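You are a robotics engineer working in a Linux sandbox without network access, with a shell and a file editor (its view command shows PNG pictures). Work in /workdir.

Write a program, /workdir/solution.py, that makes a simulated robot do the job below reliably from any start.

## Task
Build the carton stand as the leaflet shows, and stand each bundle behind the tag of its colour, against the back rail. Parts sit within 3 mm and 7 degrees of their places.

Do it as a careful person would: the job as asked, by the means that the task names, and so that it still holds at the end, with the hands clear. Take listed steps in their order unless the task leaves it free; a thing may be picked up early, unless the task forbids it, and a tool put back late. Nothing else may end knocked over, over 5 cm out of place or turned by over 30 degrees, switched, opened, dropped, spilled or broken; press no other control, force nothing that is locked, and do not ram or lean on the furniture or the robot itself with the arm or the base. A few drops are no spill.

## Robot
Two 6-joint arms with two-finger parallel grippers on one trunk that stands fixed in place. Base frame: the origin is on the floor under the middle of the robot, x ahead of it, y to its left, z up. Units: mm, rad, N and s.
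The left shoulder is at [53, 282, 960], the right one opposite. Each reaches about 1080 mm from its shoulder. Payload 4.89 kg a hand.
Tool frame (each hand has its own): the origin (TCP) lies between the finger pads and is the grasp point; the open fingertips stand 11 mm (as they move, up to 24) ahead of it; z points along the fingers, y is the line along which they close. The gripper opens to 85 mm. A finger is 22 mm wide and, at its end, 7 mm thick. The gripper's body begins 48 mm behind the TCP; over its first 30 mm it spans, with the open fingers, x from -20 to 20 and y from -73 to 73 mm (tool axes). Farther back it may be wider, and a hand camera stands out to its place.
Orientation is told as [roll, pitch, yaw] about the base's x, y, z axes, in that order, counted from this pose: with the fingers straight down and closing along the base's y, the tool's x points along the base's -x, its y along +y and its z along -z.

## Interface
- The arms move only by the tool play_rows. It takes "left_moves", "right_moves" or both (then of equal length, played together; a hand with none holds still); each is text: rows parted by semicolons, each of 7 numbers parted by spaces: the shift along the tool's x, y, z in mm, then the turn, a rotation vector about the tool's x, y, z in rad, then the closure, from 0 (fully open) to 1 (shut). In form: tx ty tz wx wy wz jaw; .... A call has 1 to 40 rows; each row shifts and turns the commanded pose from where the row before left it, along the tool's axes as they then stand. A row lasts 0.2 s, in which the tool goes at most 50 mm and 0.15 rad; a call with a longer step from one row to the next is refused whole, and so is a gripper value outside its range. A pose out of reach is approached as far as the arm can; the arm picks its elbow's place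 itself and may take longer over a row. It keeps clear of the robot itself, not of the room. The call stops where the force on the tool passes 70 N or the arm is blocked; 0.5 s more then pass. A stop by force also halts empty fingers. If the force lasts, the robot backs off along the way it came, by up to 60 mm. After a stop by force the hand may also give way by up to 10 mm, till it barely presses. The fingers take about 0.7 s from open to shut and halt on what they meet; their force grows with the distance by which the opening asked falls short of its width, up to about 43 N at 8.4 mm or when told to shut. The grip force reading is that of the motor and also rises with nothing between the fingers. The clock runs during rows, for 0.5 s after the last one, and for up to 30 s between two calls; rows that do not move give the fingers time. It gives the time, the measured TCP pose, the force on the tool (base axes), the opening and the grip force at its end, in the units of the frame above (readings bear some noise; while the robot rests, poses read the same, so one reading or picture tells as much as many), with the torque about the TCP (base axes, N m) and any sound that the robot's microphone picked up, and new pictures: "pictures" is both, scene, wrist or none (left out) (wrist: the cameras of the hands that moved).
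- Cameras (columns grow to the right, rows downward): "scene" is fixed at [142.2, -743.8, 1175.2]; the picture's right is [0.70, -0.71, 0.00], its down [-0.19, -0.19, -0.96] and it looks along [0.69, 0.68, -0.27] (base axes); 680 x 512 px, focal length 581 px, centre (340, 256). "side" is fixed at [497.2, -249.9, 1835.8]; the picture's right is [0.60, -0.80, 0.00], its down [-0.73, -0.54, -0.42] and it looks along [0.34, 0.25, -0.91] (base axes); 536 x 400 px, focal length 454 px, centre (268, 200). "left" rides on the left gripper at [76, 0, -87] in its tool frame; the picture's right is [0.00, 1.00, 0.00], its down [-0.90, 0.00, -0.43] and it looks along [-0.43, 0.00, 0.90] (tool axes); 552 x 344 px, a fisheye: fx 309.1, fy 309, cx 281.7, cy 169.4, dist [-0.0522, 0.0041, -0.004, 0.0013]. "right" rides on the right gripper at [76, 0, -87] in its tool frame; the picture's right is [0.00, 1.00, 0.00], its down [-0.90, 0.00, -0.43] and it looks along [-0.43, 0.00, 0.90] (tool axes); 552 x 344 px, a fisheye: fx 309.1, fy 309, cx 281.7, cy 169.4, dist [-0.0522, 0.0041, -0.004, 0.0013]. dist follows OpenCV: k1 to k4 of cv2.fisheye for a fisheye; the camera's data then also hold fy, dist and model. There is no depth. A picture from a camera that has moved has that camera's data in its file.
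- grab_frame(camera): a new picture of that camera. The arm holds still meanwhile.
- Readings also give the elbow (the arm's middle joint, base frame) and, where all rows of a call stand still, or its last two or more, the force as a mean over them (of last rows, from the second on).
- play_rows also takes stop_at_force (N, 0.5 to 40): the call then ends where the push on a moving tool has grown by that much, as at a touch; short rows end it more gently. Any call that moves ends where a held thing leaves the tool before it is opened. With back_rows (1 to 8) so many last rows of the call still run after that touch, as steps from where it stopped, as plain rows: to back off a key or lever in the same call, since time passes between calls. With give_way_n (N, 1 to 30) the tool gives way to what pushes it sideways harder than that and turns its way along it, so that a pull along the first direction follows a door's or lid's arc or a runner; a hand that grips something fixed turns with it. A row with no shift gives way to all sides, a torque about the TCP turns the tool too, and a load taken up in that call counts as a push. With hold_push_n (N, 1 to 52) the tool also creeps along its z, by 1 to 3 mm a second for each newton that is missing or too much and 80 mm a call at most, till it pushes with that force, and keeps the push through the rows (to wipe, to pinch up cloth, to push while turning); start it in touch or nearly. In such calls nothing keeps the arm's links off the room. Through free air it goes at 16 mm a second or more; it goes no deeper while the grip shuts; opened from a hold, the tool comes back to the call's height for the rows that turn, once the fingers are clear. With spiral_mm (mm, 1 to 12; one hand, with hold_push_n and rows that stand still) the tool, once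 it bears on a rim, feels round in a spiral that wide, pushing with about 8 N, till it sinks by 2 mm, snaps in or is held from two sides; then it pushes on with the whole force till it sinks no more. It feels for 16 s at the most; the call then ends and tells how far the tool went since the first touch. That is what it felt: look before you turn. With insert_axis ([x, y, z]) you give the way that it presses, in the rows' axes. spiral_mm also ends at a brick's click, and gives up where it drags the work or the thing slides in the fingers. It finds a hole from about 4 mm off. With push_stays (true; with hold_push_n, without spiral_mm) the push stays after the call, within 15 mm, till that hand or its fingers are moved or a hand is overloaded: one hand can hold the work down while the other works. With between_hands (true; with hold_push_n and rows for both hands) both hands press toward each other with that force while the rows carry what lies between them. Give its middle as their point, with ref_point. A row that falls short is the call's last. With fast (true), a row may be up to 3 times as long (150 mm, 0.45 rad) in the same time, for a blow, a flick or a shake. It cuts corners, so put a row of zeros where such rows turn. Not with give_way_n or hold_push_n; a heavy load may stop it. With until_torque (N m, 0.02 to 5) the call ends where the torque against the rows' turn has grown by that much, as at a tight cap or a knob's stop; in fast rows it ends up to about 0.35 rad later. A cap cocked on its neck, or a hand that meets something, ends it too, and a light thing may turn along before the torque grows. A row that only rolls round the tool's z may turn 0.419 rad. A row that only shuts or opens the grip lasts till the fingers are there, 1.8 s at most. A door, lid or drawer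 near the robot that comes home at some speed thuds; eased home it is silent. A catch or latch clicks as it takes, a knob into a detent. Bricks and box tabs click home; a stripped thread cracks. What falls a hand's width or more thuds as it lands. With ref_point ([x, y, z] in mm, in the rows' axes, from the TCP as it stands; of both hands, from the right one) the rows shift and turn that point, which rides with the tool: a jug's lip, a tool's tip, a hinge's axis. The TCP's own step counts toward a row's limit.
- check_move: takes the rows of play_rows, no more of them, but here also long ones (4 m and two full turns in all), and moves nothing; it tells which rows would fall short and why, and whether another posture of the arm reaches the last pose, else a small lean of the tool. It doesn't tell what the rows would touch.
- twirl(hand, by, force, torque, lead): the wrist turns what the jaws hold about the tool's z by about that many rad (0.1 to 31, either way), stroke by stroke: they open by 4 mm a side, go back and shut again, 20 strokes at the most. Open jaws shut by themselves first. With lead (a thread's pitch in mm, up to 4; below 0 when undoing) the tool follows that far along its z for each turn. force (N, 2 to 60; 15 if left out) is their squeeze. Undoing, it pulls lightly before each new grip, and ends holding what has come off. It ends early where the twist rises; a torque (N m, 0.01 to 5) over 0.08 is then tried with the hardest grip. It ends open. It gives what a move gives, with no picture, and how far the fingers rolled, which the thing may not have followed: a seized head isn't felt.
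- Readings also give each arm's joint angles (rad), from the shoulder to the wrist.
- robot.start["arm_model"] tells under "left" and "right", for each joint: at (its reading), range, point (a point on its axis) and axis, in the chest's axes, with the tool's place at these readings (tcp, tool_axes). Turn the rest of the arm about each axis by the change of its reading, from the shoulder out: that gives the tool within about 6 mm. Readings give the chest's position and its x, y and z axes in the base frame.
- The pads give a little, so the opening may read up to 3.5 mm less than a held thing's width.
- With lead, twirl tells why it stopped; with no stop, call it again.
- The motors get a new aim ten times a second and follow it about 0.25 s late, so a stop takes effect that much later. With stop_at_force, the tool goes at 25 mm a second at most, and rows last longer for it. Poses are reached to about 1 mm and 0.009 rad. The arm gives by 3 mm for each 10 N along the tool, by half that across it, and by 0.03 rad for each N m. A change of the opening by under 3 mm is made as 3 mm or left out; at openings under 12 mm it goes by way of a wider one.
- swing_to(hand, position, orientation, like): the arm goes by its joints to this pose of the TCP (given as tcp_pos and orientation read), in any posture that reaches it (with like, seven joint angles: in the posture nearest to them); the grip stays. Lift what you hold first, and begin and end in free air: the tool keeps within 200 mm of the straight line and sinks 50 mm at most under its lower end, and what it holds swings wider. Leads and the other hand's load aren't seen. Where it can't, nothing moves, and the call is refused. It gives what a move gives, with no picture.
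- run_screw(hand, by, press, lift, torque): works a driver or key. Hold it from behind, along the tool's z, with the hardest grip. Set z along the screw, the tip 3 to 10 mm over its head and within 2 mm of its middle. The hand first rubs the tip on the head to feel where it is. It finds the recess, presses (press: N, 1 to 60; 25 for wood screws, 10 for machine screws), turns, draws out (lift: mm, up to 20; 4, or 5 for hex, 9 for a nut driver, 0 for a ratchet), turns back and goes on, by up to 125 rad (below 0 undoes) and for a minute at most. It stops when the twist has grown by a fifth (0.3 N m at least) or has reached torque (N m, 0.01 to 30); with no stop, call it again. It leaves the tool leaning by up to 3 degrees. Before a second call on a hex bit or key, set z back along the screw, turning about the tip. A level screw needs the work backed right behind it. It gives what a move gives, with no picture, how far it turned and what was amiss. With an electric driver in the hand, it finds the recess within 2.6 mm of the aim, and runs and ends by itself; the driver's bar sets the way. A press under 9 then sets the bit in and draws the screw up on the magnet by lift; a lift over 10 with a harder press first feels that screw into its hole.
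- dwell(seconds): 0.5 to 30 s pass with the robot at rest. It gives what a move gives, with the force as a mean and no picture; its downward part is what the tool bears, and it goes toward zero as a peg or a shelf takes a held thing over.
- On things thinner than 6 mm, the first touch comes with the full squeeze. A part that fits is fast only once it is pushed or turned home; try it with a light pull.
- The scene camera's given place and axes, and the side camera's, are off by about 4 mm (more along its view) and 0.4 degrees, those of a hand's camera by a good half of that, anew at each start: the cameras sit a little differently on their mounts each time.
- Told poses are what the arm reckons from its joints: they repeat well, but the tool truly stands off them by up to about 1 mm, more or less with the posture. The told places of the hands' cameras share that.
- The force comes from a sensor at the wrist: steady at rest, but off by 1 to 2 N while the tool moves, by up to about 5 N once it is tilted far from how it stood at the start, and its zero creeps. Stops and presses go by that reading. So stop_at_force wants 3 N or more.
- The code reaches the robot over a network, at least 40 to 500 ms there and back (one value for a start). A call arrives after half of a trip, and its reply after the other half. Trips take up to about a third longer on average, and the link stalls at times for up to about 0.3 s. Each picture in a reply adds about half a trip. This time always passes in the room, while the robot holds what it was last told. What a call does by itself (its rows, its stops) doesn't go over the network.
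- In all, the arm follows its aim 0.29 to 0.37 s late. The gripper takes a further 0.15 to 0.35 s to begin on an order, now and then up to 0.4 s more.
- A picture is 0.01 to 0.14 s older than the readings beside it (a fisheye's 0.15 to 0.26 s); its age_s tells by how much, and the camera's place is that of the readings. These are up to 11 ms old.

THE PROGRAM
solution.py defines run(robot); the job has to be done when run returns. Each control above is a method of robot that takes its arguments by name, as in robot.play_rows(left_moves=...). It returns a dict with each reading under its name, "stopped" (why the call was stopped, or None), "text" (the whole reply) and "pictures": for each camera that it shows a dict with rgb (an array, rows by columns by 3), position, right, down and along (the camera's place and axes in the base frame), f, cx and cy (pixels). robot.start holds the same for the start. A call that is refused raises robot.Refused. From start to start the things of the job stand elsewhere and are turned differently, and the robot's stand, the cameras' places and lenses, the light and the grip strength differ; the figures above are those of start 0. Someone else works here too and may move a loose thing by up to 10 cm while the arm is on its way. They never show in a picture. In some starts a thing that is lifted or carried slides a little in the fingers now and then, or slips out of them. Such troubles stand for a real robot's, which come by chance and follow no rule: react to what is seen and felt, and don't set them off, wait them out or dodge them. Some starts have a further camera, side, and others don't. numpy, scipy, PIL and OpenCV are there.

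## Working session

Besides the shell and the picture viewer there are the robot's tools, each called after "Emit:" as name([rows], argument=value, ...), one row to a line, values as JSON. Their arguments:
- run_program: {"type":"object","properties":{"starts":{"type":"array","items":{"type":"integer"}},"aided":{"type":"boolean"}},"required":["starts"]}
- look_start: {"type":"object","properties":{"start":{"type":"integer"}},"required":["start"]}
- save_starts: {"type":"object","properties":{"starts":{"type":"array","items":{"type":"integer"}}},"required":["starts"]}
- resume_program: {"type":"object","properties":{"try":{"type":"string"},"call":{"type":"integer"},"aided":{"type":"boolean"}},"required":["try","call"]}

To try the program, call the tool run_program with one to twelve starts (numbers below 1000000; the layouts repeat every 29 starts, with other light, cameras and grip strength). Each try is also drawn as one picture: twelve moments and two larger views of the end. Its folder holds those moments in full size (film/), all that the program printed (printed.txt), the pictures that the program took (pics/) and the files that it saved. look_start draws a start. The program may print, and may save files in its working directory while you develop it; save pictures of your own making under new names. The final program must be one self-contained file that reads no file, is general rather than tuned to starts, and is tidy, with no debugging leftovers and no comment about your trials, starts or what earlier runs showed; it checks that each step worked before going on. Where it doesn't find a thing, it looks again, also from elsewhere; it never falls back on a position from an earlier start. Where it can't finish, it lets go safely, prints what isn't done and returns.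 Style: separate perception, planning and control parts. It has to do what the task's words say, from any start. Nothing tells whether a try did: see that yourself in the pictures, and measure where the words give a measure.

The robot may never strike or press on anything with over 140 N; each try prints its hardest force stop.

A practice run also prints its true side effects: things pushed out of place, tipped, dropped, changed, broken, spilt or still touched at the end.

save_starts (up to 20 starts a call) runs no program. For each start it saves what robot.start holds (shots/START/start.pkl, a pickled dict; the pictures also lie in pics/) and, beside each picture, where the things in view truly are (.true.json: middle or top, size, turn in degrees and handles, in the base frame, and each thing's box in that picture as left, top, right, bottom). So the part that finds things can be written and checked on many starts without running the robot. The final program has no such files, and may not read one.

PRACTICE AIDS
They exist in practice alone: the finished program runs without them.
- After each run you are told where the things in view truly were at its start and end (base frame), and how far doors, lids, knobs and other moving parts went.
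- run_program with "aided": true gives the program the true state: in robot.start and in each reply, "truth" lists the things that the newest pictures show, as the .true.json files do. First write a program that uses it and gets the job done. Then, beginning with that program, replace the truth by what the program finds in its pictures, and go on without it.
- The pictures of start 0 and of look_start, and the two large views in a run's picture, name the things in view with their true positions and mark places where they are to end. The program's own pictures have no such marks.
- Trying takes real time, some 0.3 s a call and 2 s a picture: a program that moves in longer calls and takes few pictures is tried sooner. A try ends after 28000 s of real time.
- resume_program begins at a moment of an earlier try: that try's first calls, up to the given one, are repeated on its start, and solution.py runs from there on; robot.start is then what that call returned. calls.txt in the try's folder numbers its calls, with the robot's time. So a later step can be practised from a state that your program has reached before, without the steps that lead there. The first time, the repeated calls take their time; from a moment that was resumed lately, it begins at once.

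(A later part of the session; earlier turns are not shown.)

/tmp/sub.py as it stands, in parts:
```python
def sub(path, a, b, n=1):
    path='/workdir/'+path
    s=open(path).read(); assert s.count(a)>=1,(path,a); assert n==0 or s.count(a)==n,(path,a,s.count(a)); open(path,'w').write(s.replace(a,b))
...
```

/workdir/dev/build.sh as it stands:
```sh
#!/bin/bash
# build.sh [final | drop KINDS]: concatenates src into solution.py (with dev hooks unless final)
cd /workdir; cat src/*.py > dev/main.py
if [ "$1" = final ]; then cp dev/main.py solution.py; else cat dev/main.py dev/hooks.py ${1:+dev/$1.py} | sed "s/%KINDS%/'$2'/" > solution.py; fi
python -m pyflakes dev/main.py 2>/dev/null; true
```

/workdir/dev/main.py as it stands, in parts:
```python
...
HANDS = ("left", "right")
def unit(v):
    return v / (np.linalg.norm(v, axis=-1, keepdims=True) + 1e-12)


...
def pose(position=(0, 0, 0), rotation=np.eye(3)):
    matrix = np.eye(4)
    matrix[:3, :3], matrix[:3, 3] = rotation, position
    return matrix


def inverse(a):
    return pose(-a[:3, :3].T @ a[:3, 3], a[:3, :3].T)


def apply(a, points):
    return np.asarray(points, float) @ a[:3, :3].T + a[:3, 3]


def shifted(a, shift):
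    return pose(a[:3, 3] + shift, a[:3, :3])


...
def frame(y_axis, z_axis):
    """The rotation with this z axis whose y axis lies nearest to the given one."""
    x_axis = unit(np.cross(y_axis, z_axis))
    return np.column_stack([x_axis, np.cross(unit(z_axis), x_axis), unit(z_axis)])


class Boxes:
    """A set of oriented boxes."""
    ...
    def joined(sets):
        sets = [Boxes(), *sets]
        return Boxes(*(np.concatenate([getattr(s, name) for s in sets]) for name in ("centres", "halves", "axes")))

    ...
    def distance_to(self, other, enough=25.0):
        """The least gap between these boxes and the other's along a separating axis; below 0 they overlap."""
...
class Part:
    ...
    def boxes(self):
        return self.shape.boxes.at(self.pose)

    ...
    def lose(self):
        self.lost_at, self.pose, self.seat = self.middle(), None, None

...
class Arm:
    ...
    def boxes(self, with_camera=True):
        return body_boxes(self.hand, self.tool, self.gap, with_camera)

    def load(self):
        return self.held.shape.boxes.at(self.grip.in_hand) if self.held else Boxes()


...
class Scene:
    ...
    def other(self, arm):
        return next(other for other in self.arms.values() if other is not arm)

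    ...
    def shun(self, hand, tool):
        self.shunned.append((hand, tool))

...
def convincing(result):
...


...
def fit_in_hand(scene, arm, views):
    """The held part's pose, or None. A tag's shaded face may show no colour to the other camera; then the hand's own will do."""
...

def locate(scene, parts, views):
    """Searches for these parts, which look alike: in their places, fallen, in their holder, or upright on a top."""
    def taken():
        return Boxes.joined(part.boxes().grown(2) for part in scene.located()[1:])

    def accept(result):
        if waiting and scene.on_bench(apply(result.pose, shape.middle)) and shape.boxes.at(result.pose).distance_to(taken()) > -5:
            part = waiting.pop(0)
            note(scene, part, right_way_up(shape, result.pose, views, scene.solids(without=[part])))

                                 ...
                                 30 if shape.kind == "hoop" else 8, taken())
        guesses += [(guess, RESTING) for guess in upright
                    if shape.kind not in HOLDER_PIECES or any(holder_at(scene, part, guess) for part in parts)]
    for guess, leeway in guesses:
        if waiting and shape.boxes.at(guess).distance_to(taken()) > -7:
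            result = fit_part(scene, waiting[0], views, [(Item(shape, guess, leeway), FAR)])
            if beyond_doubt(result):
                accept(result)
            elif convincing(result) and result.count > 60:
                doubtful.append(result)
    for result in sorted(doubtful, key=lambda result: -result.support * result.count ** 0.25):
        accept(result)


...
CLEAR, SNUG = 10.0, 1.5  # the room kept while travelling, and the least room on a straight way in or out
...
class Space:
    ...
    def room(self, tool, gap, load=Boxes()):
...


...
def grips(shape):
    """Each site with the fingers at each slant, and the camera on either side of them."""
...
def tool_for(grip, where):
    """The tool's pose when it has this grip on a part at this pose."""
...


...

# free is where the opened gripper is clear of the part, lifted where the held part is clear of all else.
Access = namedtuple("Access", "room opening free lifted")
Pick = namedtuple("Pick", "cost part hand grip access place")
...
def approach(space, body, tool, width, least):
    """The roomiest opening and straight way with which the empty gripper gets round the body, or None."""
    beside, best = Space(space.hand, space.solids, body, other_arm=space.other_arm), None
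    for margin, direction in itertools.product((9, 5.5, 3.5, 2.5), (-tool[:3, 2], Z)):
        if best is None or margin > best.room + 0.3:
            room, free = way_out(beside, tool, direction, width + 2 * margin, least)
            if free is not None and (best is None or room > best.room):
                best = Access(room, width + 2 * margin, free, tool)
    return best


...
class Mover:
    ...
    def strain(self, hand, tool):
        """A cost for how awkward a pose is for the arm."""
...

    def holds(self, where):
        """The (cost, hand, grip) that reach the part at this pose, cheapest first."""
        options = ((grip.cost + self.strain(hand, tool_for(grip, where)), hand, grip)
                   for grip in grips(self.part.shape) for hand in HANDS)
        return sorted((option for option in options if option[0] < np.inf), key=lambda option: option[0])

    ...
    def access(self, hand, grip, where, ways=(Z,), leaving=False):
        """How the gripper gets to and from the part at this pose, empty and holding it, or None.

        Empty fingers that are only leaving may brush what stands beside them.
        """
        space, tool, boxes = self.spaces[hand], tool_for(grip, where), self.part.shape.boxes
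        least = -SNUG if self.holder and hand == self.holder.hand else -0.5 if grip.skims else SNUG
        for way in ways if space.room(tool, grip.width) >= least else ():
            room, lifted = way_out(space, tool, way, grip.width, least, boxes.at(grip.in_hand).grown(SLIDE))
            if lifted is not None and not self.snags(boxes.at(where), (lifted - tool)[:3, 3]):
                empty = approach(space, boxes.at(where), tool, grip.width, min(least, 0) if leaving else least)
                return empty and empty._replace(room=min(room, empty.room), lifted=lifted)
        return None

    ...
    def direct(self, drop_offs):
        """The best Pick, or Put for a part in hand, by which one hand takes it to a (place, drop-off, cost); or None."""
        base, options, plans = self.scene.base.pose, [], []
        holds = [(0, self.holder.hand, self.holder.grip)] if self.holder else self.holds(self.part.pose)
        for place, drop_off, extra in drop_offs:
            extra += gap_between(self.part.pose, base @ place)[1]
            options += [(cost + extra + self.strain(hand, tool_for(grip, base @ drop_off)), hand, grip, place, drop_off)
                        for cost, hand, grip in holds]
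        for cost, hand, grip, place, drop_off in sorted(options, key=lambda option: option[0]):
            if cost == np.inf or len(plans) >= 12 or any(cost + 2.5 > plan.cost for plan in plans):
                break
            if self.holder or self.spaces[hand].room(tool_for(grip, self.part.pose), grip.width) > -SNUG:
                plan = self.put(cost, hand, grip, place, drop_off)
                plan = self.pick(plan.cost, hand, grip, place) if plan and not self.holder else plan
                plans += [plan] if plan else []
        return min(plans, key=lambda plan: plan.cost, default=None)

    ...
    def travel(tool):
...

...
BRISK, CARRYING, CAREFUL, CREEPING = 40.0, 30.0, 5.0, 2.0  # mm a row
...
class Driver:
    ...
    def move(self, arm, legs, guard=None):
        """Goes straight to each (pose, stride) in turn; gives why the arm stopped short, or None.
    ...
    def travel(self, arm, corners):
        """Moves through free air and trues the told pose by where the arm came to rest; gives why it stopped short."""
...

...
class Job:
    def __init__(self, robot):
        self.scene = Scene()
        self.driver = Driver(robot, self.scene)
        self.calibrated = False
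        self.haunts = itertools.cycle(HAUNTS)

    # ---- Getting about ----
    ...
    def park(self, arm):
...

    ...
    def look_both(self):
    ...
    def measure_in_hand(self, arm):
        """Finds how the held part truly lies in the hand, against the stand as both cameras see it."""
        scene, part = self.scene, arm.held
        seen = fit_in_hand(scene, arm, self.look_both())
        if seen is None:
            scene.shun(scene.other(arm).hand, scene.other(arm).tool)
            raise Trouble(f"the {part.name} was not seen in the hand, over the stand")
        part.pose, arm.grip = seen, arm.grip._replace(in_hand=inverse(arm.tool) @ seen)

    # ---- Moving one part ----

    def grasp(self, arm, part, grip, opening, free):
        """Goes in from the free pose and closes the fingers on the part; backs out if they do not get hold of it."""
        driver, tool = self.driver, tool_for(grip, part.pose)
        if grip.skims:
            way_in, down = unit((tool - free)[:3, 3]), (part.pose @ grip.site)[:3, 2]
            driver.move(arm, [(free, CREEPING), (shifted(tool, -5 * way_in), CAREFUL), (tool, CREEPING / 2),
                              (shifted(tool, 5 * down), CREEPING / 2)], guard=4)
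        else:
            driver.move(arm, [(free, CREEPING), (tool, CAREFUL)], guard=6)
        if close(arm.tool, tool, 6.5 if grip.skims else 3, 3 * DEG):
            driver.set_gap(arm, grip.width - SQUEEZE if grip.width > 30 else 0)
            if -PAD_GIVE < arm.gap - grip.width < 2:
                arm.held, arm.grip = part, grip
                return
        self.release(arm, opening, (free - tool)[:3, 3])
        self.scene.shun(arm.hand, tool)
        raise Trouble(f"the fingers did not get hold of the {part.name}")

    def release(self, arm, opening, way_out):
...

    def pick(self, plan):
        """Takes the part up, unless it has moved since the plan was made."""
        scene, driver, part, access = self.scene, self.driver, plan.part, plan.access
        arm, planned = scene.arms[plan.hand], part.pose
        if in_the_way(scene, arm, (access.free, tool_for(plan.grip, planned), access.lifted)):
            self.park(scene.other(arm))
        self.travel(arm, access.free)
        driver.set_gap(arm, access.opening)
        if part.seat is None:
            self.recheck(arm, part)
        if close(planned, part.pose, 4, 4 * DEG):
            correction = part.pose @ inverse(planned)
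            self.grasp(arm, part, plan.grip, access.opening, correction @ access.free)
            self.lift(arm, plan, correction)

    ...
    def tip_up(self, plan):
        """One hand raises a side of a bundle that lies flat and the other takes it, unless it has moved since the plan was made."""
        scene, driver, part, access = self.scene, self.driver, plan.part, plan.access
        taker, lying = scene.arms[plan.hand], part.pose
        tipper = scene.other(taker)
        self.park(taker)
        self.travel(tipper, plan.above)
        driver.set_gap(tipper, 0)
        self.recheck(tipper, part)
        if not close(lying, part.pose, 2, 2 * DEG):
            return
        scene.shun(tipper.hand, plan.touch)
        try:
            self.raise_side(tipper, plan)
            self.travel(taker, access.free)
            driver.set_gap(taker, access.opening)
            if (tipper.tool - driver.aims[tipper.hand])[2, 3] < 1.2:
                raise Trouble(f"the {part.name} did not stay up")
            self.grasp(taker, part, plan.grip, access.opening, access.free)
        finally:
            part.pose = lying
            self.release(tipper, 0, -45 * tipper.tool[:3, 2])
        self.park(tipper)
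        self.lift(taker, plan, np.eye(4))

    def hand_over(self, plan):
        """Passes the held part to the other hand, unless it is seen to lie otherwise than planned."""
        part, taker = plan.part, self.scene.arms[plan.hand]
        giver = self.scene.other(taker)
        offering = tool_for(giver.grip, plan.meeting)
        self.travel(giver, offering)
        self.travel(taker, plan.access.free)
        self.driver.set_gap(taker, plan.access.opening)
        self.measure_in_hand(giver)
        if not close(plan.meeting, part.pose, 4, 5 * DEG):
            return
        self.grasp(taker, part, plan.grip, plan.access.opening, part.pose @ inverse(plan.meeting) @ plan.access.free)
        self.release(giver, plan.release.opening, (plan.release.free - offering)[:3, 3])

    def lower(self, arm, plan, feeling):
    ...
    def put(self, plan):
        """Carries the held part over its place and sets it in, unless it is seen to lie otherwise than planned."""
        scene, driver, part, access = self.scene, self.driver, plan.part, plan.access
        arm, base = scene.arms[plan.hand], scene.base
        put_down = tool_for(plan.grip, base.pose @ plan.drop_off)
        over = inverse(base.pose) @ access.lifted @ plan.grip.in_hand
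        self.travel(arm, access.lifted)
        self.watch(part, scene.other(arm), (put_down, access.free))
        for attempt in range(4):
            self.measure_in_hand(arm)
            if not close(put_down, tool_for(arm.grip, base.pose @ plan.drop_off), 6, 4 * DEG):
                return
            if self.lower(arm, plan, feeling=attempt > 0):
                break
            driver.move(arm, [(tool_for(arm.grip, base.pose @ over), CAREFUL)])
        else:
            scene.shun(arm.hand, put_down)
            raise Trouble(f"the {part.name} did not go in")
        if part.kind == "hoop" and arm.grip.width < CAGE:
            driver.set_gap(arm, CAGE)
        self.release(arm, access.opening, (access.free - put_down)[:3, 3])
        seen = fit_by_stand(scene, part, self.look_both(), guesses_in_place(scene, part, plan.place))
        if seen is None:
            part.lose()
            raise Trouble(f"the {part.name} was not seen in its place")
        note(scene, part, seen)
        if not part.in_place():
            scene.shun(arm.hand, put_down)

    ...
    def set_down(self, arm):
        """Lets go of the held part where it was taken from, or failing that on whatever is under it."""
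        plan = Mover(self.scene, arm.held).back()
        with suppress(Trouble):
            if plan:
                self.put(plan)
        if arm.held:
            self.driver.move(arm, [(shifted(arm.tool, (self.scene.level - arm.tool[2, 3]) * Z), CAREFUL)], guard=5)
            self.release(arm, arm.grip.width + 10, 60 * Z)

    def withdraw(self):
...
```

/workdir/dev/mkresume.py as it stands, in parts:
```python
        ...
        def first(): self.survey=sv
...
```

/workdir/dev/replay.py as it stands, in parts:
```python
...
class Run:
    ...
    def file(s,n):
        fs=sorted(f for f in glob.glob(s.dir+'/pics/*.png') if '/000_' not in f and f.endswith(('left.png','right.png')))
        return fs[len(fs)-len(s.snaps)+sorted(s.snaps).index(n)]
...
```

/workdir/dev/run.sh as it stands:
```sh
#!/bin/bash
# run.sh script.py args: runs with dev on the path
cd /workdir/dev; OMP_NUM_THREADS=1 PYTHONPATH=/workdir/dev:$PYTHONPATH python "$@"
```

View /workdir/runs/049_start206/film.png

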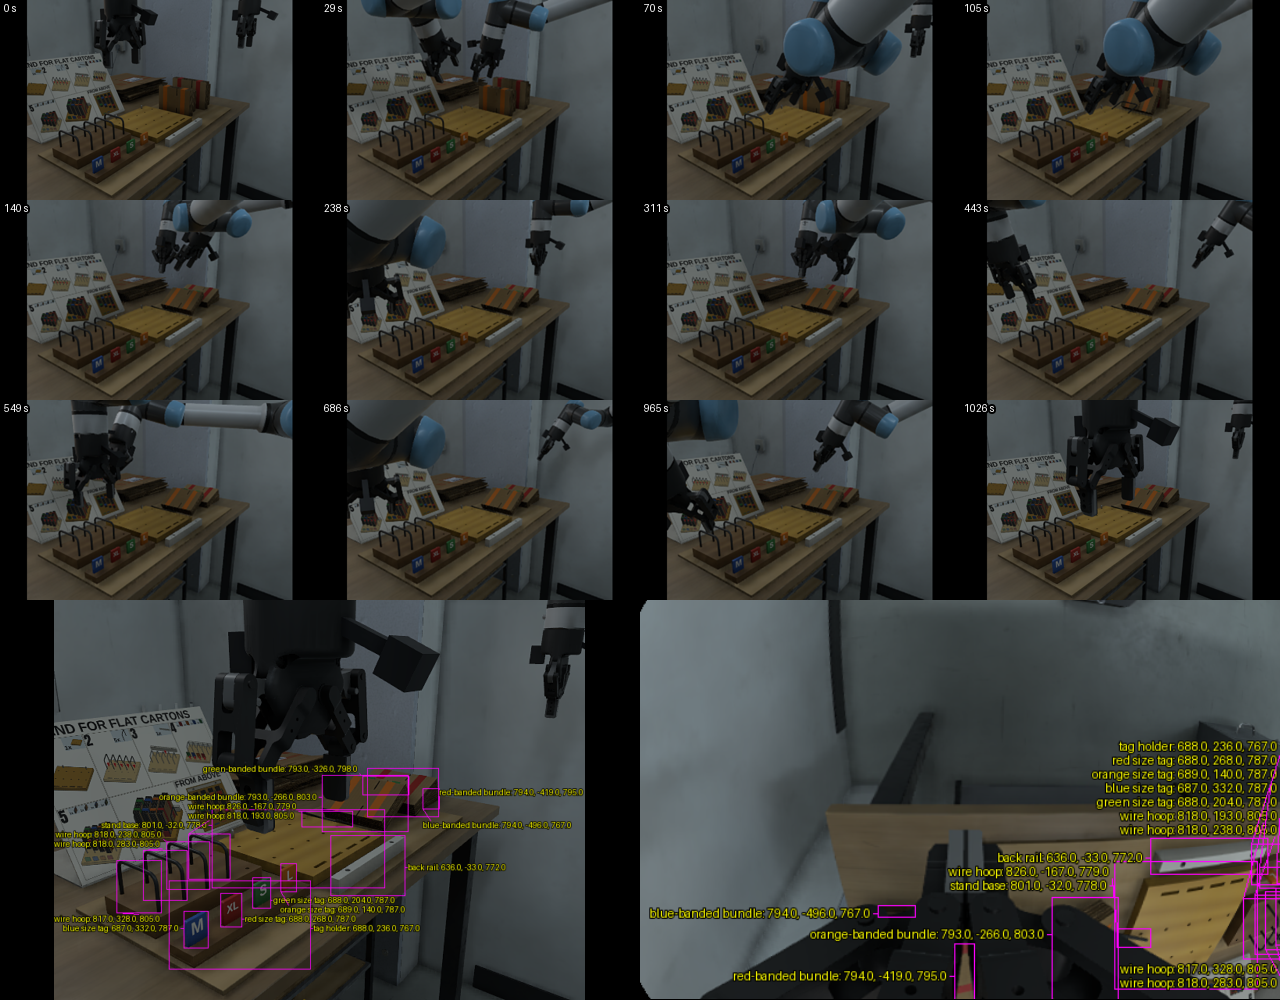

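View /workdir/runs/049_start208/film.png

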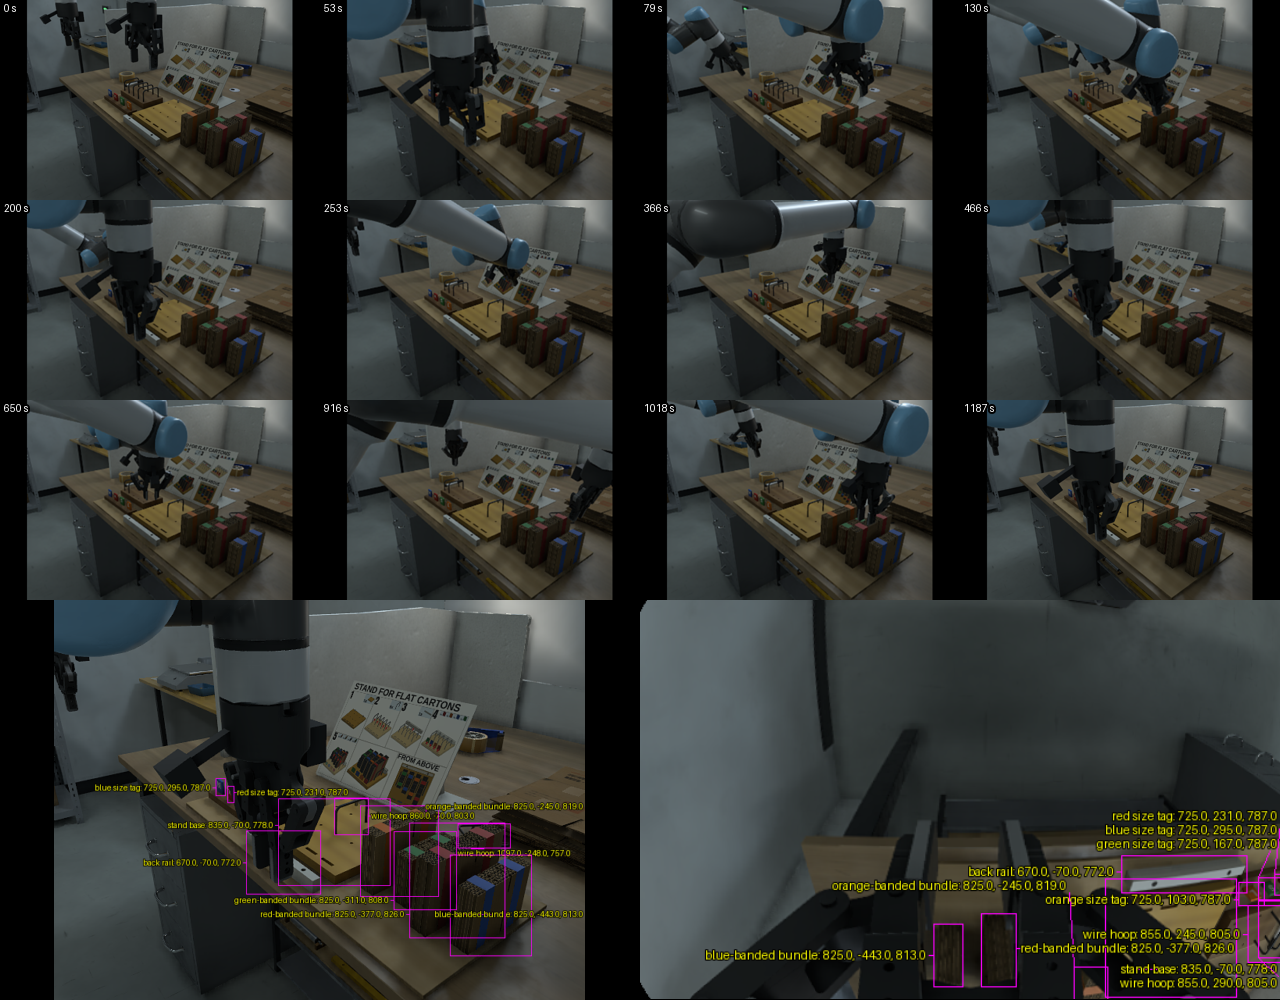

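```bash
cd /workdir; cat dev/sub.py; grep -n "fit hoop" runs/049_start208/log.txt | awk '$0 ~ /^[0-9]+:\[(18[0-3]|23[0-3])/' | cut -c1-200 | tail -20
cat > /tmp/p.py <<'EOF'
from sub import *
# C: the tool's pose is part of an Access; skimming fingers stay level on a wire
sub(E,'''# free is where the opened gripper is clear of the part, lifted where the held part is clear of all else.
Access = namedtuple("Access", "room opening free lifted")''','''# Poses of the tool: gripping the part, where the opened gripper is clear of it, and where it is held clear of all else.
Access = namedtuple("Access", "room opening gripping free lifted")''')
sub(E,'best = Access(room, width + 2 * margin, free, tool)','best = Access(room, width + 2 * margin, tool, free, tool)')
sub(E,'''    def holds(self, where):
        """The (cost, hand, grip) that reach the part at this pose, cheapest first."""
        options = ((grip.cost + self.strain(hand, tool_for(grip, where)), hand, grip)
                   for grip in grips(self.part.shape) for hand in HANDS)
''','''    def gripping(self, grip, where):
        """The tool's pose for a grip on the part where it rests; fingers that skim a wire stay level, and it turns flat to them."""
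        site = where @ grip.site
        if grip.skims and self.part.shape.wires and site[2, 2] < -0.8:
            level = unit(np.cross(site[:3, 0], Z))
            where = pose(site[:3, 3], frame(level, np.cross(site[:3, 0], level))) @ inverse(grip.site)
        return tool_for(grip, where)

    def holds(self, where):
        """The (cost, hand, grip) that reach the part at this pose, cheapest first."""
        options = ((grip.cost + self.strain(hand, self.gripping(grip, where)), hand, grip)
                   for grip in grips(self.part.shape) for hand in HANDS)
''')
sub(E,'space, tool, boxes = self.spaces[hand], tool_for(grip, where), self.part.shape.boxes','space, tool, boxes = self.spaces[hand], self.gripping(grip, where), self.part.shape.boxes')
sub(E,'self.spaces[hand].room(tool_for(grip, self.part.pose), grip.width) > -SNUG','self.spaces[hand].room(self.gripping(grip, self.part.pose), grip.width) > -SNUG')
sub(G,'''    def grasp(self, arm, part, grip, opening, free):
        """Goes in from the free pose and closes the fingers on the part; backs out if they do not get hold of it."""
        driver, tool = self.driver, tool_for(grip, part.pose)
        if grip.skims:
            way_in, down = unit((tool - free)[:3, 3]), (part.pose @ grip.site)[:3, 2]
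''','''    def grasp(self, arm, plan, correction):
        """Goes in and closes the fingers on the part; backs out if they do not get hold of it.

        The correction leads from where the plan has the part to where it is.
        """
        driver, part, grip = self.driver, plan.part, plan.grip
        tool, free = correction @ plan.access.gripping, correction @ plan.access.free
        if grip.skims:
            way_in, down = unit((tool - free)[:3, 3]), (tool @ grip.in_hand @ grip.site)[:3, 2]
''')
sub(G,'''                arm.held, arm.grip = part, grip
                return
        self.release(arm, opening, (free - tool)[:3, 3])
''','''                arm.held, arm.grip, part.pose = part, grip, tool @ grip.in_hand
                return
        self.release(arm, plan.access.opening, (free - tool)[:3, 3])
''')
sub(G,'(access.free, tool_for(plan.grip, planned), access.lifted)','(access.free, access.gripping, access.lifted)')
sub(G,'self.grasp(arm, part, plan.grip, access.opening, correction @ access.free)','self.grasp(arm, plan, correction)')
sub(G,'self.grasp(taker, part, plan.grip, access.opening, access.free)','self.grasp(taker, plan, np.eye(4))')
sub(G,'''        giver = self.scene.other(taker)
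        offering = tool_for(giver.grip, plan.meeting)
        self.travel(giver, offering)
''','''        giver = self.scene.other(taker)
        self.travel(giver, plan.release.gripping)
''')
sub(G,'''        self.grasp(taker, part, plan.grip, plan.access.opening, part.pose @ inverse(plan.meeting) @ plan.access.free)
        self.release(giver, plan.release.opening, (plan.release.free - offering)[:3, 3])
''','''        self.grasp(taker, plan, part.pose @ inverse(plan.meeting))
        self.release(giver, plan.release.opening, (plan.release.free - plan.release.gripping)[:3, 3])
''')
sub(G,'''        arm, base = scene.arms[plan.hand], scene.base
        put_down = tool_for(plan.grip, base.pose @ plan.drop_off)
''','''        arm, base, put_down = scene.arms[plan.hand], scene.base, access.gripping
''')
# A: a part that cannot be made out in the hand is let go
sub(G,'''        self.calibrated = False
''','''        self.calibrated = False
        self.unseen = 0  # how often in a row a held part was not made out
''')
sub(G,'''        """Finds how the held part truly lies in the hand, against the stand as both cameras see it."""
        scene, part = self.scene, arm.held
        seen = fit_in_hand(scene, arm, self.look_both())
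        if seen is None:
            scene.shun(scene.other(arm).hand, scene.other(arm).tool)
''','''        """Finds how the held part truly lies in the hand, against the stand as both cameras see it.

        One that is not made out from three viewpoints is laid down, to be searched for and taken afresh.
        """
        scene, part = self.scene, arm.held
        seen = fit_in_hand(scene, arm, self.look_both())
        self.unseen = self.unseen + 1 if seen is None else 0
        if seen is None:
            scene.shun(scene.other(arm).hand, scene.other(arm).tool)
            if self.unseen % 3 == 0:
                self.park(scene.other(arm))
                self.lay_down(arm)
''')
sub(G,'''    def pick(self, plan):
''','''    def lay_down(self, arm):
        """Lowers the held part onto whatever is under it and lets go."""
        part = arm.held
        self.driver.move(arm, [(shifted(arm.tool, (self.scene.level - arm.tool[2, 3]) * Z), CAREFUL)], guard=4)
        part.lose()
        self.release(arm, arm.grip.width + 10, -60 * arm.tool[:3, 2])

    def pick(self, plan):
''')
sub(G,'''            self.driver.move(arm, [(shifted(arm.tool, (self.scene.level - arm.tool[2, 3]) * Z), CAREFUL)], guard=5)
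            self.release(arm, arm.grip.width + 10, 60 * Z)
''','''            self.lay_down(arm)
''')
# B: doubtful fits inside solid things
sub(D,'''            elif convincing(result) and result.count > 60:
''','''            elif convincing(result) and result.count > 60 and not buried(scene, shape, result.pose):
''')
sub(D,'''def locate(scene, parts, views):
''','''def buried(scene, shape, where):
    """Whether the shape's middle would lie inside the base or a holder."""
    solids = Boxes.joined([scene.base.boxes(), *(part.holder for part in scene.parts)])
    return Boxes(apply(where, shape.middle), (0, 0, 0)).distance_to(solids) < -3


def locate(scene, parts, views):
''')
EOF
cd dev; ./run.sh /tmp/p.py && ./build.sh drop none
```

```text
def sub(path, a, b, n=1):
    path='/workdir/'+path
    s=open(path).read(); assert s.count(a)>=1,(path,a); assert n==0 or s.count(a)==n,(path,a,s.count(a)); open(path,'w').write(s.replace(a,b))
def span(path, a, b, new):
    """replaces from the start of a up to the start of b"""
    path='/workdir/'+path
    s=open(path).read(); assert s.count(a)==1,(a,s.count(a)); i=s.index(a); j=s.index(b,i+1) if b else len(s); open(path,'w').write(s[:i]+new+s[j:])
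A,B,C,D,E,F,G=['src/'+n+'.py' for n in 'a_geometry b_kit c_robot d_perception e_planning f_control g_job'.split()]
256:[183   426s]    fit hoop dark [173, 177, 181, 171] sup 1.00 n 40 moved [ 2.94  2.08 -0.58  1.72 -3.35 -0.54] to [842.14 169.71 763.66]
257:[183   426s]    fit hoop dark [177, 181, 173, 171] sup 0.77 n 124 moved [ 1.58  1.26 -9.54 -5.96  3.58 -0.46] to [839.8  169.31 768.49]
```

```bash
cd /workdir/dev; cat plans.py | head -40; (time ./run.sh plans.py 0 15 > /tmp/pl1.txt 2>&1) 2>&1 | grep real & (./run.sh plans.py 15 29 > /tmp/pl2.txt 2>&1); wait; cat /tmp/pl1.txt /tmp/pl2.txt > b2.txt; diff <(cut -c1-200 b1.txt) <(cut -c1-200 b2.txt) | head -20; wc -l b1.txt b2.txt
```

```text
"""plans.py a b: the plan sequence of each layout"""
from dry import *
for n in range(int(sys.argv[1]),int(sys.argv[2])):
    sc=scene_of(n);sc.taken_stock=True
    for _ in range(60):
        due=parts_due(sc)
        if not due or due[0].kind=='bundle' and len(sys.argv)<4: break
        pl=next_move(sc,due);print(n,desc(sc,pl)[:95])
        if pl is None: break
        q,arm=pl.part,sc.arms[pl.hand]
        if type(pl) is Pick: arm.held,arm.grip=q,pl.grip;q.picked_at,q.seat,q.goal=q.pose,None,pl.place
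        elif type(pl) is Pass: sc.other(arm).held=None;arm.held,arm.grip=q,pl.grip;q.pose=pl.meeting
        else: arm.held=None;note(sc,q,sc.base.pose@pl.place)
real	1m35.658s
   580 b1.txt
   580 b2.txt
  1160 total
```

```bash
cd /workdir/dev; (./run.sh fake.py 3 2>&1 | tail -4) & (./run.sh fake.py 23 2>&1 | tail -4); wait; cd ..; sed -n '255,282p' runs/049_start207/calls.txt | cut -c1-100; ./dev/run.sh -c "
import pickle
s=pickle.load(open('/workdir/runs/049_start207/snaps.pkl','rb'));print([k for k in s if 250<k<300])
s=pickle.load(open('/workdir/runs/049_start241/snaps.pkl','rb'));print([k for k in s if 160<k<200])
"; sed -n '168,186p' runs/049_start241/calls.txt | cut -c1-100
```

```text
   park left None
   park left None
   park right None
23 True sim 564 calls 190 pics 93 parks 5 cpu 23 slow 4.1 ['PUT  back rail     left  lean 10']
 568 PUT  blue bundle   right cost  6.1 site [ 0.  0. 97.] w34 tilt 10 roll   19 str 742 room 2.0 open 39 lean 0 0.0s
   park left None
   park right None
3 True sim 614 calls 196 pics 93 parks 11 cpu 26 slow 2.8 []
255 655.8 s play_rows
256 658.8 s play_rows
257 660.6 s play_rows
258 662.4 s play_rows
259 664.8 s play_rows
260 665.0 s grab_frame
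261 667.9 s play_rows
262 668.0 s grab_frame
263 669.9 s play_rows
264 670.0 s grab_frame
265 674.1 s play_rows
266 674.3 s grab_frame
267 677.2 s play_rows
268 677.3 s grab_frame
269 679.6 s play_rows
270 679.8 s grab_frame
271 682.5 s play_rows
272 682.6 s grab_frame
273 687.0 s play_rows
274 687.2 s grab_frame
275 691.5 s play_rows
276 691.7 s grab_frame
277 695.0 s play_rows
278 695.2 s grab_frame
279 707.4 s play_rows
280 710.5 s play_rows
281 712.2 s play_rows
282 712.4 s grab_frame
[252, 260, 262, 264, 266, 268, 270, 272, 274, 276, 278, 282, 289, 291, 293, 295, 297, 299]
[162, 164, 166, 168, 170, 172, 174, 178, 185, 186, 190, 192, 194, 197, 198]
168 377.3 s grab_frame
169 381.7 s play_rows
170 381.8 s grab_frame
171 384.8 s play_rows
172 384.9 s grab_frame
173 389.6 s play_rows
174 389.6 s grab_frame
175 404.1 s play_rows
176 405.9 s play_rows
177 408.2 s play_rows
178 408.3 s grab_frame
179 413.4 s play_rows
180 415.3 s play_rows
181 419.6 s play_rows
182 423.9 s play_rows
183 431.7 s play_rows
184 437.0 s play_rows
185 437.1 s grab_frame
186 437.2 s grab_frame
```

```bash
cd /workdir/dev; ./build.sh drop none; LOSE='hoop 5' ./run.sh mkresume.py 049_start207 278; tail -c 600 ../solution.py | head -5
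```

```text
 p.goal,p.picked_at,p.lost_at=d['more'][p.name]
    if 'spread' in d: sc.spread=d['spread']
    sc.taken_stock=True;sc.fence_in();self.look_both()
    for p in sc.parts:
        if len(p.holder.centres):
```

Emit:
resume_program(try="049_start207", call=278)

```text
start 207: the program ran to its end; ended at 696 s after 2 calls; force stops 0; side effects: none; picture: runs/050_start207/film.png
truly, at the start (base frame, mm): stand base middle [893.0, -82.0, 778.0], turned -89.0 degrees; wire hoop middle [906.0, 279.0, 805.0], turned -89.0 degrees; wire hoop middle [906.0, 234.0, 805.0], turned -89.0 degrees; wire hoop middle [907.0, 189.0, 805.0], turned -89.0 degrees; wire hoop middle [908.0, 144.0, 805.0], turned -89.0 degrees; wire hoop middle [909.0, 99.0, 805.0], turned -89.0 degrees; back rail middle [728.0, -85.0, 772.0], turned -89.0 degrees; green size tag middle [778.0, 153.0, 787.0], turned -89.0 degrees; green-banded bundle middle [888.0, -323.0, 808.0], turned -89.0 degrees; blue size tag middle [775.0, 281.0, 787.0], turned -89.0 degrees; blue-banded bundle middle [891.0, -455.0, 813.0], turned -89.0 degrees; orange size tag middle [780.0, 89.0, 787.0], turned -89.0 degrees; orange-banded bundle middle [887.0, -257.0, 819.0], turned -89.0 degrees; red size tag middle [777.0, 217.0, 787.0], turned -89.0 degrees; red-banded bundle middle [890.0, -389.0, 826.0], turned -89.0 degrees; tag holder middle [778.0, 185.0, 767.0], turned -89.0 degrees
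truly, at the end (base frame, mm): stand base middle [893.0, -82.0, 778.0], turned -89.0 degrees; wire hoop middle [977.0, 147.0, 776.0], turned -135.0 degrees; wire hoop middle [916.0, -28.0, 803.0], turned 91.0 degrees; wire hoop middle [918.0, -84.0, 803.0], turned -89.0 degrees; wire hoop middle [920.0, -184.0, 803.0], turned -89.0 degrees; wire hoop middle [920.0, -132.0, 803.0], turned 91.0 degrees; back rail middle [728.0, -85.0, 772.0], turned -89.0 degrees; green size tag middle [778.0, 153.0, 787.0], turned -89.0 degrees; green-banded bundle middle [889.0, -340.0, 811.0], turned -89.0 degrees; blue size tag middle [775.0, 281.0, 787.0], turned -89.0 degrees; blue-banded bundle middle [891.0, -455.0, 813.0], turned -89.0 degrees; orange size tag middle [780.0, 89.0, 787.0], turned -89.0 degrees; orange-banded bundle middle [887.0, -295.0, 820.0], turned -88.0 degrees; red size tag middle [777.0, 217.0, 787.0], turned -89.0 degrees; red-banded bundle middle [890.0, -389.0, 826.0], turned -89.0 degrees; hoop holder middle [907.0, 189.0, 773.0], turned -89.0 degrees
Traceback (most recent call last):
  File "solution.py", line 2347, in run
    try: _run(robot)
         ~~~~^^^^^^^
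  File "solution.py", line 2263, in run
    job = Job(robot)
  File "solution.py", line 2317, in g
    if after: after(self,r,*a,**k)
              ~~~~~^^^^^^^^^^^^^^^
  File "solution.py", line 2412, in _restore
    p.lose()
    ~~~~~~^^
  File "solution.py", line 319, in lose
    self.lost_at, self.pose, self.seat = self.middle(), None, None
                                         ~~~~~~~~~~~^^
  File "solution.py", line 316, in middle
    return apply(self.pose, self.shape.middle)
  File "solution.py", line 57, in apply
    return np.asarray(points, float) @ a[:3, :3].T + a[:3, 3]
                                       ~^^^^^^^^
TypeError: 'NoneType' object is not subscriptable
[  2] END cpu 1 clock 0
```

```bash
cd /workdir/dev; ./build.sh drop none; ./run.sh mkresume.py 049_start207 278
```

```text
(no output)
```

Emit:
resume_program(try="049_start207", call=278)

```text
start 207: the program ran to its end; ended at 2332 s after 696 calls; force stops 0; side effects: none; picture: runs/051_start207/film.png
truly, at the start (base frame, mm): stand base middle [893.0, -82.0, 778.0], turned -89.0 degrees; wire hoop middle [906.0, 279.0, 805.0], turned -89.0 degrees; wire hoop middle [906.0, 234.0, 805.0], turned -89.0 degrees; wire hoop middle [907.0, 189.0, 805.0], turned -89.0 degrees; wire hoop middle [908.0, 144.0, 805.0], turned -89.0 degrees; wire hoop middle [909.0, 99.0, 805.0], turned -89.0 degrees; back rail middle [728.0, -85.0, 772.0], turned -89.0 degrees; green size tag middle [778.0, 153.0, 787.0], turned -89.0 degrees; green-banded bundle middle [888.0, -323.0, 808.0], turned -89.0 degrees; blue size tag middle [775.0, 281.0, 787.0], turned -89.0 degrees; blue-banded bundle middle [891.0, -455.0, 813.0], turned -89.0 degrees; orange size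 tag middle [780.0, 89.0, 787.0], turned -89.0 degrees; orange-banded bundle middle [887.0, -257.0, 819.0], turned -89.0 degrees; red size tag middle [777.0, 217.0, 787.0], turned -89.0 degrees; red-banded bundle middle [890.0, -389.0, 826.0], turned -89.0 degrees; tag holder middle [778.0, 185.0, 767.0], turned -89.0 degrees
truly, at the end (base frame, mm): stand base middle [893.0, -82.0, 778.0], turned -89.0 degrees; wire hoop middle [917.0, 23.0, 803.0], turned -89.0 degrees; wire hoop middle [918.0, -27.0, 803.0], turned 91.0 degrees; wire hoop middle [919.0, -84.0, 803.0], turned -89.0 degrees; wire hoop middle [921.0, -184.0, 803.0], turned -89.0 degrees; wire hoop middle [920.0, -132.0, 803.0], turned 91.0 degrees; back rail middle [1006.0, -80.0, 794.0], turned -89.0 degrees; green size tag middle [786.0, -7.0, 785.0], turned -89.0 degrees; green-banded bundle middle [890.0, -395.0, 775.0], turned -94.0 degrees; blue size tag middle [787.0, -59.0, 785.0], turned -89.0 degrees; blue-banded bundle middle [923.0, -55.0, 835.0], turned -89.0 degrees; orange size tag middle [788.0, -110.0, 785.0], turned -89.0 degrees; orange-banded bundle middle [888.0, -350.0, 810.0], turned -90.0 degrees; red size tag middle [789.0, -162.0, 785.0], turned -89.0 degrees; red-banded bundle middle [906.0, -160.0, 848.0], turned -89.0 degrees
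truly, parts that move: flat cup carton second long base flap turns from 90 (shut) to 0 (open) degrees: 0 at the start, 0 to 0 on the way, 0 at the end; flat sock carton first long base flap turns from 90 (shut) to 0 (open) degrees: 0 at the start, 0 to 0 on the way, 0 at the end
[ 22] FOUND hoop 5 [976. 148. 775.] up [ 0.34 -0.94 -0.  ]
[ 22] PICK hoop 5        left  cost 14.2 site [45.  0. 56.] w 6 skim tilt 22 roll   39 str 849 room 4.2 open 24 at [960. 116. 814.] cpu 2.3
[ 29] PASS hoop 5        right cost  7.2 site [ 0.  0. 83.] w 6 tilt 55 roll  -25 str 714 room 9.2 open 24 at [858. -79. 900.] cpu 1.1
Looking again: the hoop 5 was not seen in the hand, over the stand.
[ 42] PASS hoop 5        right cost  7.2 site [ 0.  0. 83.] w 6 tilt 55 roll  -25 str 714 room 9.2 open 24 at [857. -79. 900.] cpu 1.1
Looking again: the hoop 5 was not seen in the hand, over the stand.
[ 55] PASS hoop 5        right cost  7.2 site [ 0.  0. 83.] w 6 tilt 55 roll  -25 str 713 room 9.2 open 24 at [857. -79. 900.] cpu 1.1
Looking again: the hoop 5 was not seen in the hand, over the stand.
[ 85] FOUND hoop 5 [821. -44. 782.] up [ 0.  1. -0.]
[ 85] PICK hoop 5        right cost 16.2 site [-45.   0.  56.] w 6 skim tilt  0 roll   73 str 700 room 1.7 open 24 at [790. -79. 805.] cpu 7.3
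[ 92] PASS hoop 5        left  cost  7.9 site [ 0.  0. 83.] w 6 tilt 46 roll  148 str 620 room 8.8 open 24 at [809. -15. 898.] cpu 1.1
[137]    LOST in play left 8 from [777.1 154.2 815.9] at [777.4 154.4 845.5] gap 0.0 stopped in row 8 (left hand): the held thing left the tool; the comman
Looking again: the green tag slipped out of the left hand.
[159] FOUND green tag [777. 153. 786.] up [-0.  0.  1.]
[186] REPLAN blue tag
[269] NONE cpu 3.6
Looking again: no hand gets the green bundle to its place.
Looking again: not found: green bundle.
Looking again: not found: green bundle.
Looking again: not found: green bundle.
Looking again: not found: green bundle.
Looking again: not found: green bundle.
Looking again: not found: green bundle.
Looking again: not found: green bundle.
Not done: green bundle, orange bundle.
[696] END cpu 254 clock 2332
```

```bash
cd /workdir/dev; grep -n -E "^\[ *(2[2-9]|3[0-3]) " ../runs/051_start207/log.txt | grep -v PART | cut -c1-230 | head -40; ./run.sh -c "
import pickle
s=pickle.load(open('/workdir/runs/051_start207/snaps.pkl','rb'));print([k for k in s if 20<k<70])"
```

```text
25:[ 22   730s]    fit hoop dark [12, 22, 20, 18] sup 0.99 n 389 moved [ 0.82 -1.06  0.93  1.33  0.97  0.78] to [945.72 178.46 775.28]
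41:[ 22   730s] FOUND hoop 5 [976. 148. 775.] up [ 0.34 -0.94 -0.  ]
42:[ 22   730s] PICK hoop 5        left  cost 14.2 site [45.  0. 56.] w 6 skim tilt 22 roll   39 str 849 room 4.2 open 24 at [960. 116. 814.] cpu 2.3
43:[ 23   742s]    play right 20  at [ 439.6 -420.7 1037. ] err [-0.4  -0.7  -0.07 -0.    0.11  0.17] F [0.7 0.1 0.3] gap 24.0 0.1  
44:[ 24   745s]    play left 10  at [948.5 116.  864.7] err [ 0.43 -0.42  0.38 -0.37  0.03  0.13] F [-0.6  0.3  0.5] gap 0.0 20.6  
45:[ 25   747s]    play left 3  at [948.5 116.  864.8] err [ 0.26 -0.25  0.33 -0.22  0.02  0.08] F [-0.8  0.3  0.4] gap 24.0 0.0  
46:[ 26   747s]    fit hoop dark [26] sup 0.99 n 108 moved [-0.26  0.15  0.12  0.01 -0.    0.07] to [945.46 178.61 775.4 ]
47:[ 27   752s]    play left 21 {'stop_at_force': 4} at [954.2 110.4 812.4] err [ 0.33 -0.23  2.24  0.07  0.24 -0.02] F [-0.9  0.2  3.9] gap 24.0 0.4  
48:[ 28   754s]    play left 3  at [954.2 110.6 812.6] err [ 0.33 -0.03  2.44  0.07  0.08 -0.01] F [-0.5  0.5  4.7] gap 6.1 23.6  
49:[ 29   756s]    play left 6 {'stop_at_force': 15} at [954.4 110.5 835.3] err [ 0.51 -0.11  0.14 -0.01  0.16 -0.02] F [-0.2 -0.3 -0.7] gap 6.1 23.1  
50:[ 29   756s] PASS hoop 5        right cost  7.2 site [ 0.  0. 83.] w 6 tilt 55 roll  -25 str 714 room 9.2 open 24 at [858. -79. 900.] cpu 1.1
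51:[ 30   761s]    play left 16  at [798.6 -57.5 888.8] err [-0.51  0.87 -0.4   0.02  0.19 -0.02] F [-0.8  0.8  1.3] gap 6.1 23.1  
52:[ 31   766s]    play right 17  at [ 860.3 -119.7  928.6] err [ 0.53 -0.05 -0.53 -0.    0.08 -0.04] F [ 1.  -2.5  4.3] gap 24.0 0.2  
53:[ 32   767s]    play right 3  at [ 860.3 -120.   928.7] err [ 0.32 -0.33 -0.22 -0.    0.05 -0.08] F [ 0.9 -2.1  4.5] gap 24.0 0.2  
[22, 26, 33, 34, 38, 40, 42, 46, 47, 51, 53, 55, 59, 60, 67, 69]
```

```bash
cd /workdir/dev; ./run.sh replay.py 051_start207 26 33 34 47
```

```text
(no output)
```

View /workdir/dev/a.png

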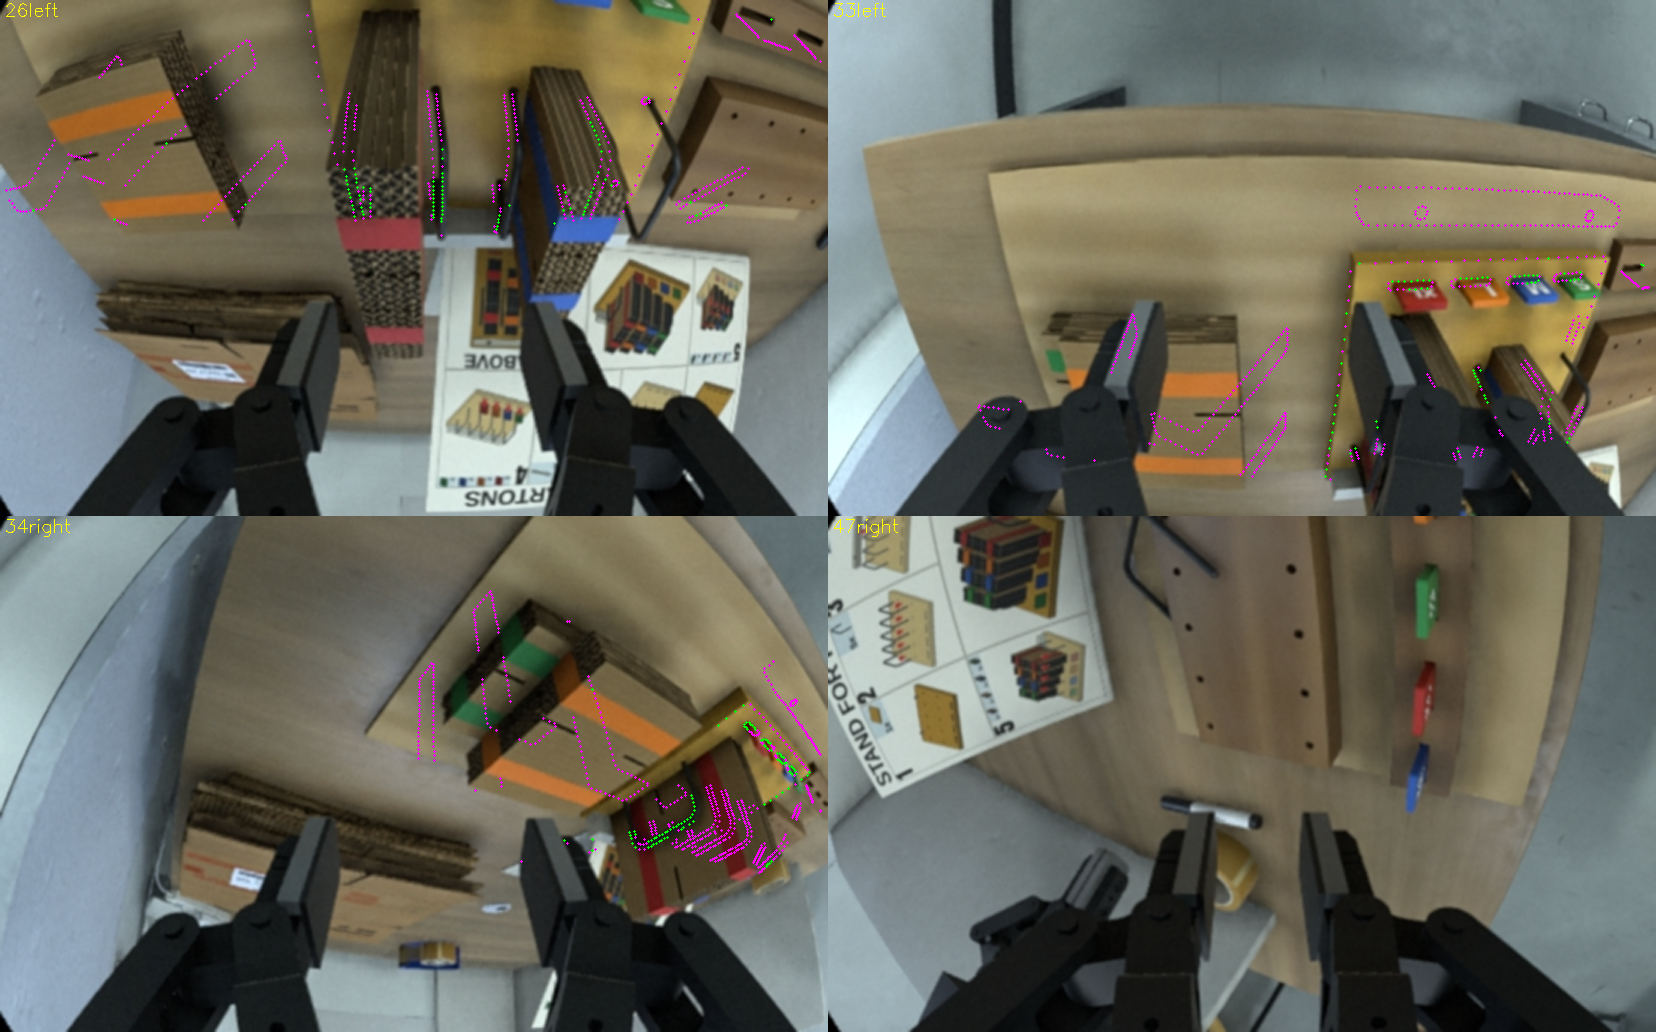

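```bash
cd /workdir/runs/051_start207; ls pics | grep png | wc -l; ls pics | grep png | head -30 | tr '\n' ' '; echo; ls pics | grep png | tail -3; grep -c grab calls.txt; ../../dev/run.sh -c "
import pickle
s=pickle.load(open('/workdir/runs/051_start207/snaps.pkl','rb'));print(len(s),sorted(s)[:30])"
```

```text
302
1000_left.png 1002_left.png 1004_left.png 1006_right.png 1008_right.png 1010_right.png 1012_right.png 1014_right.png 1017_left.png 1019_left.png 1021_left.png 1023_left.png 1025_left.png 1027_right.png 1029_right.png 1031_right.png 1033_right.png 1035_right.png 1037_left.png 1039_left.png 323_right.png 324_left.png 325_right.png 327_right.png 329_right.png 331_right.png 333_left.png 335_left.png 337_left.png 339_left.png 
993_right.png
995_left.png
998_left.png
400
301 [1, 2, 4, 6, 8, 10, 12, 14, 16, 18, 20, 22, 26, 33, 34, 38, 40, 42, 46, 47, 51, 53, 55, 59, 60, 67, 69, 71, 73, 75]
```

```bash
cd /workdir/dev; sed -i "s|fs=sorted(f for f in glob.glob(s.dir+'/pics/\*.png') if '/000_' not in f and f.endswith(('left.png','right.png')))|fs=sorted((f for f in glob.glob(s.dir+'/pics/*.png') if '/000_' not in f and f.endswith(('left.png','right.png'))),key=lambda f:int(f.split('/')[-1].split('_')[0]))|" replay.py; ./run.sh replay.py 051_start207 26 33 34 47
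```

```text
(no output)
```

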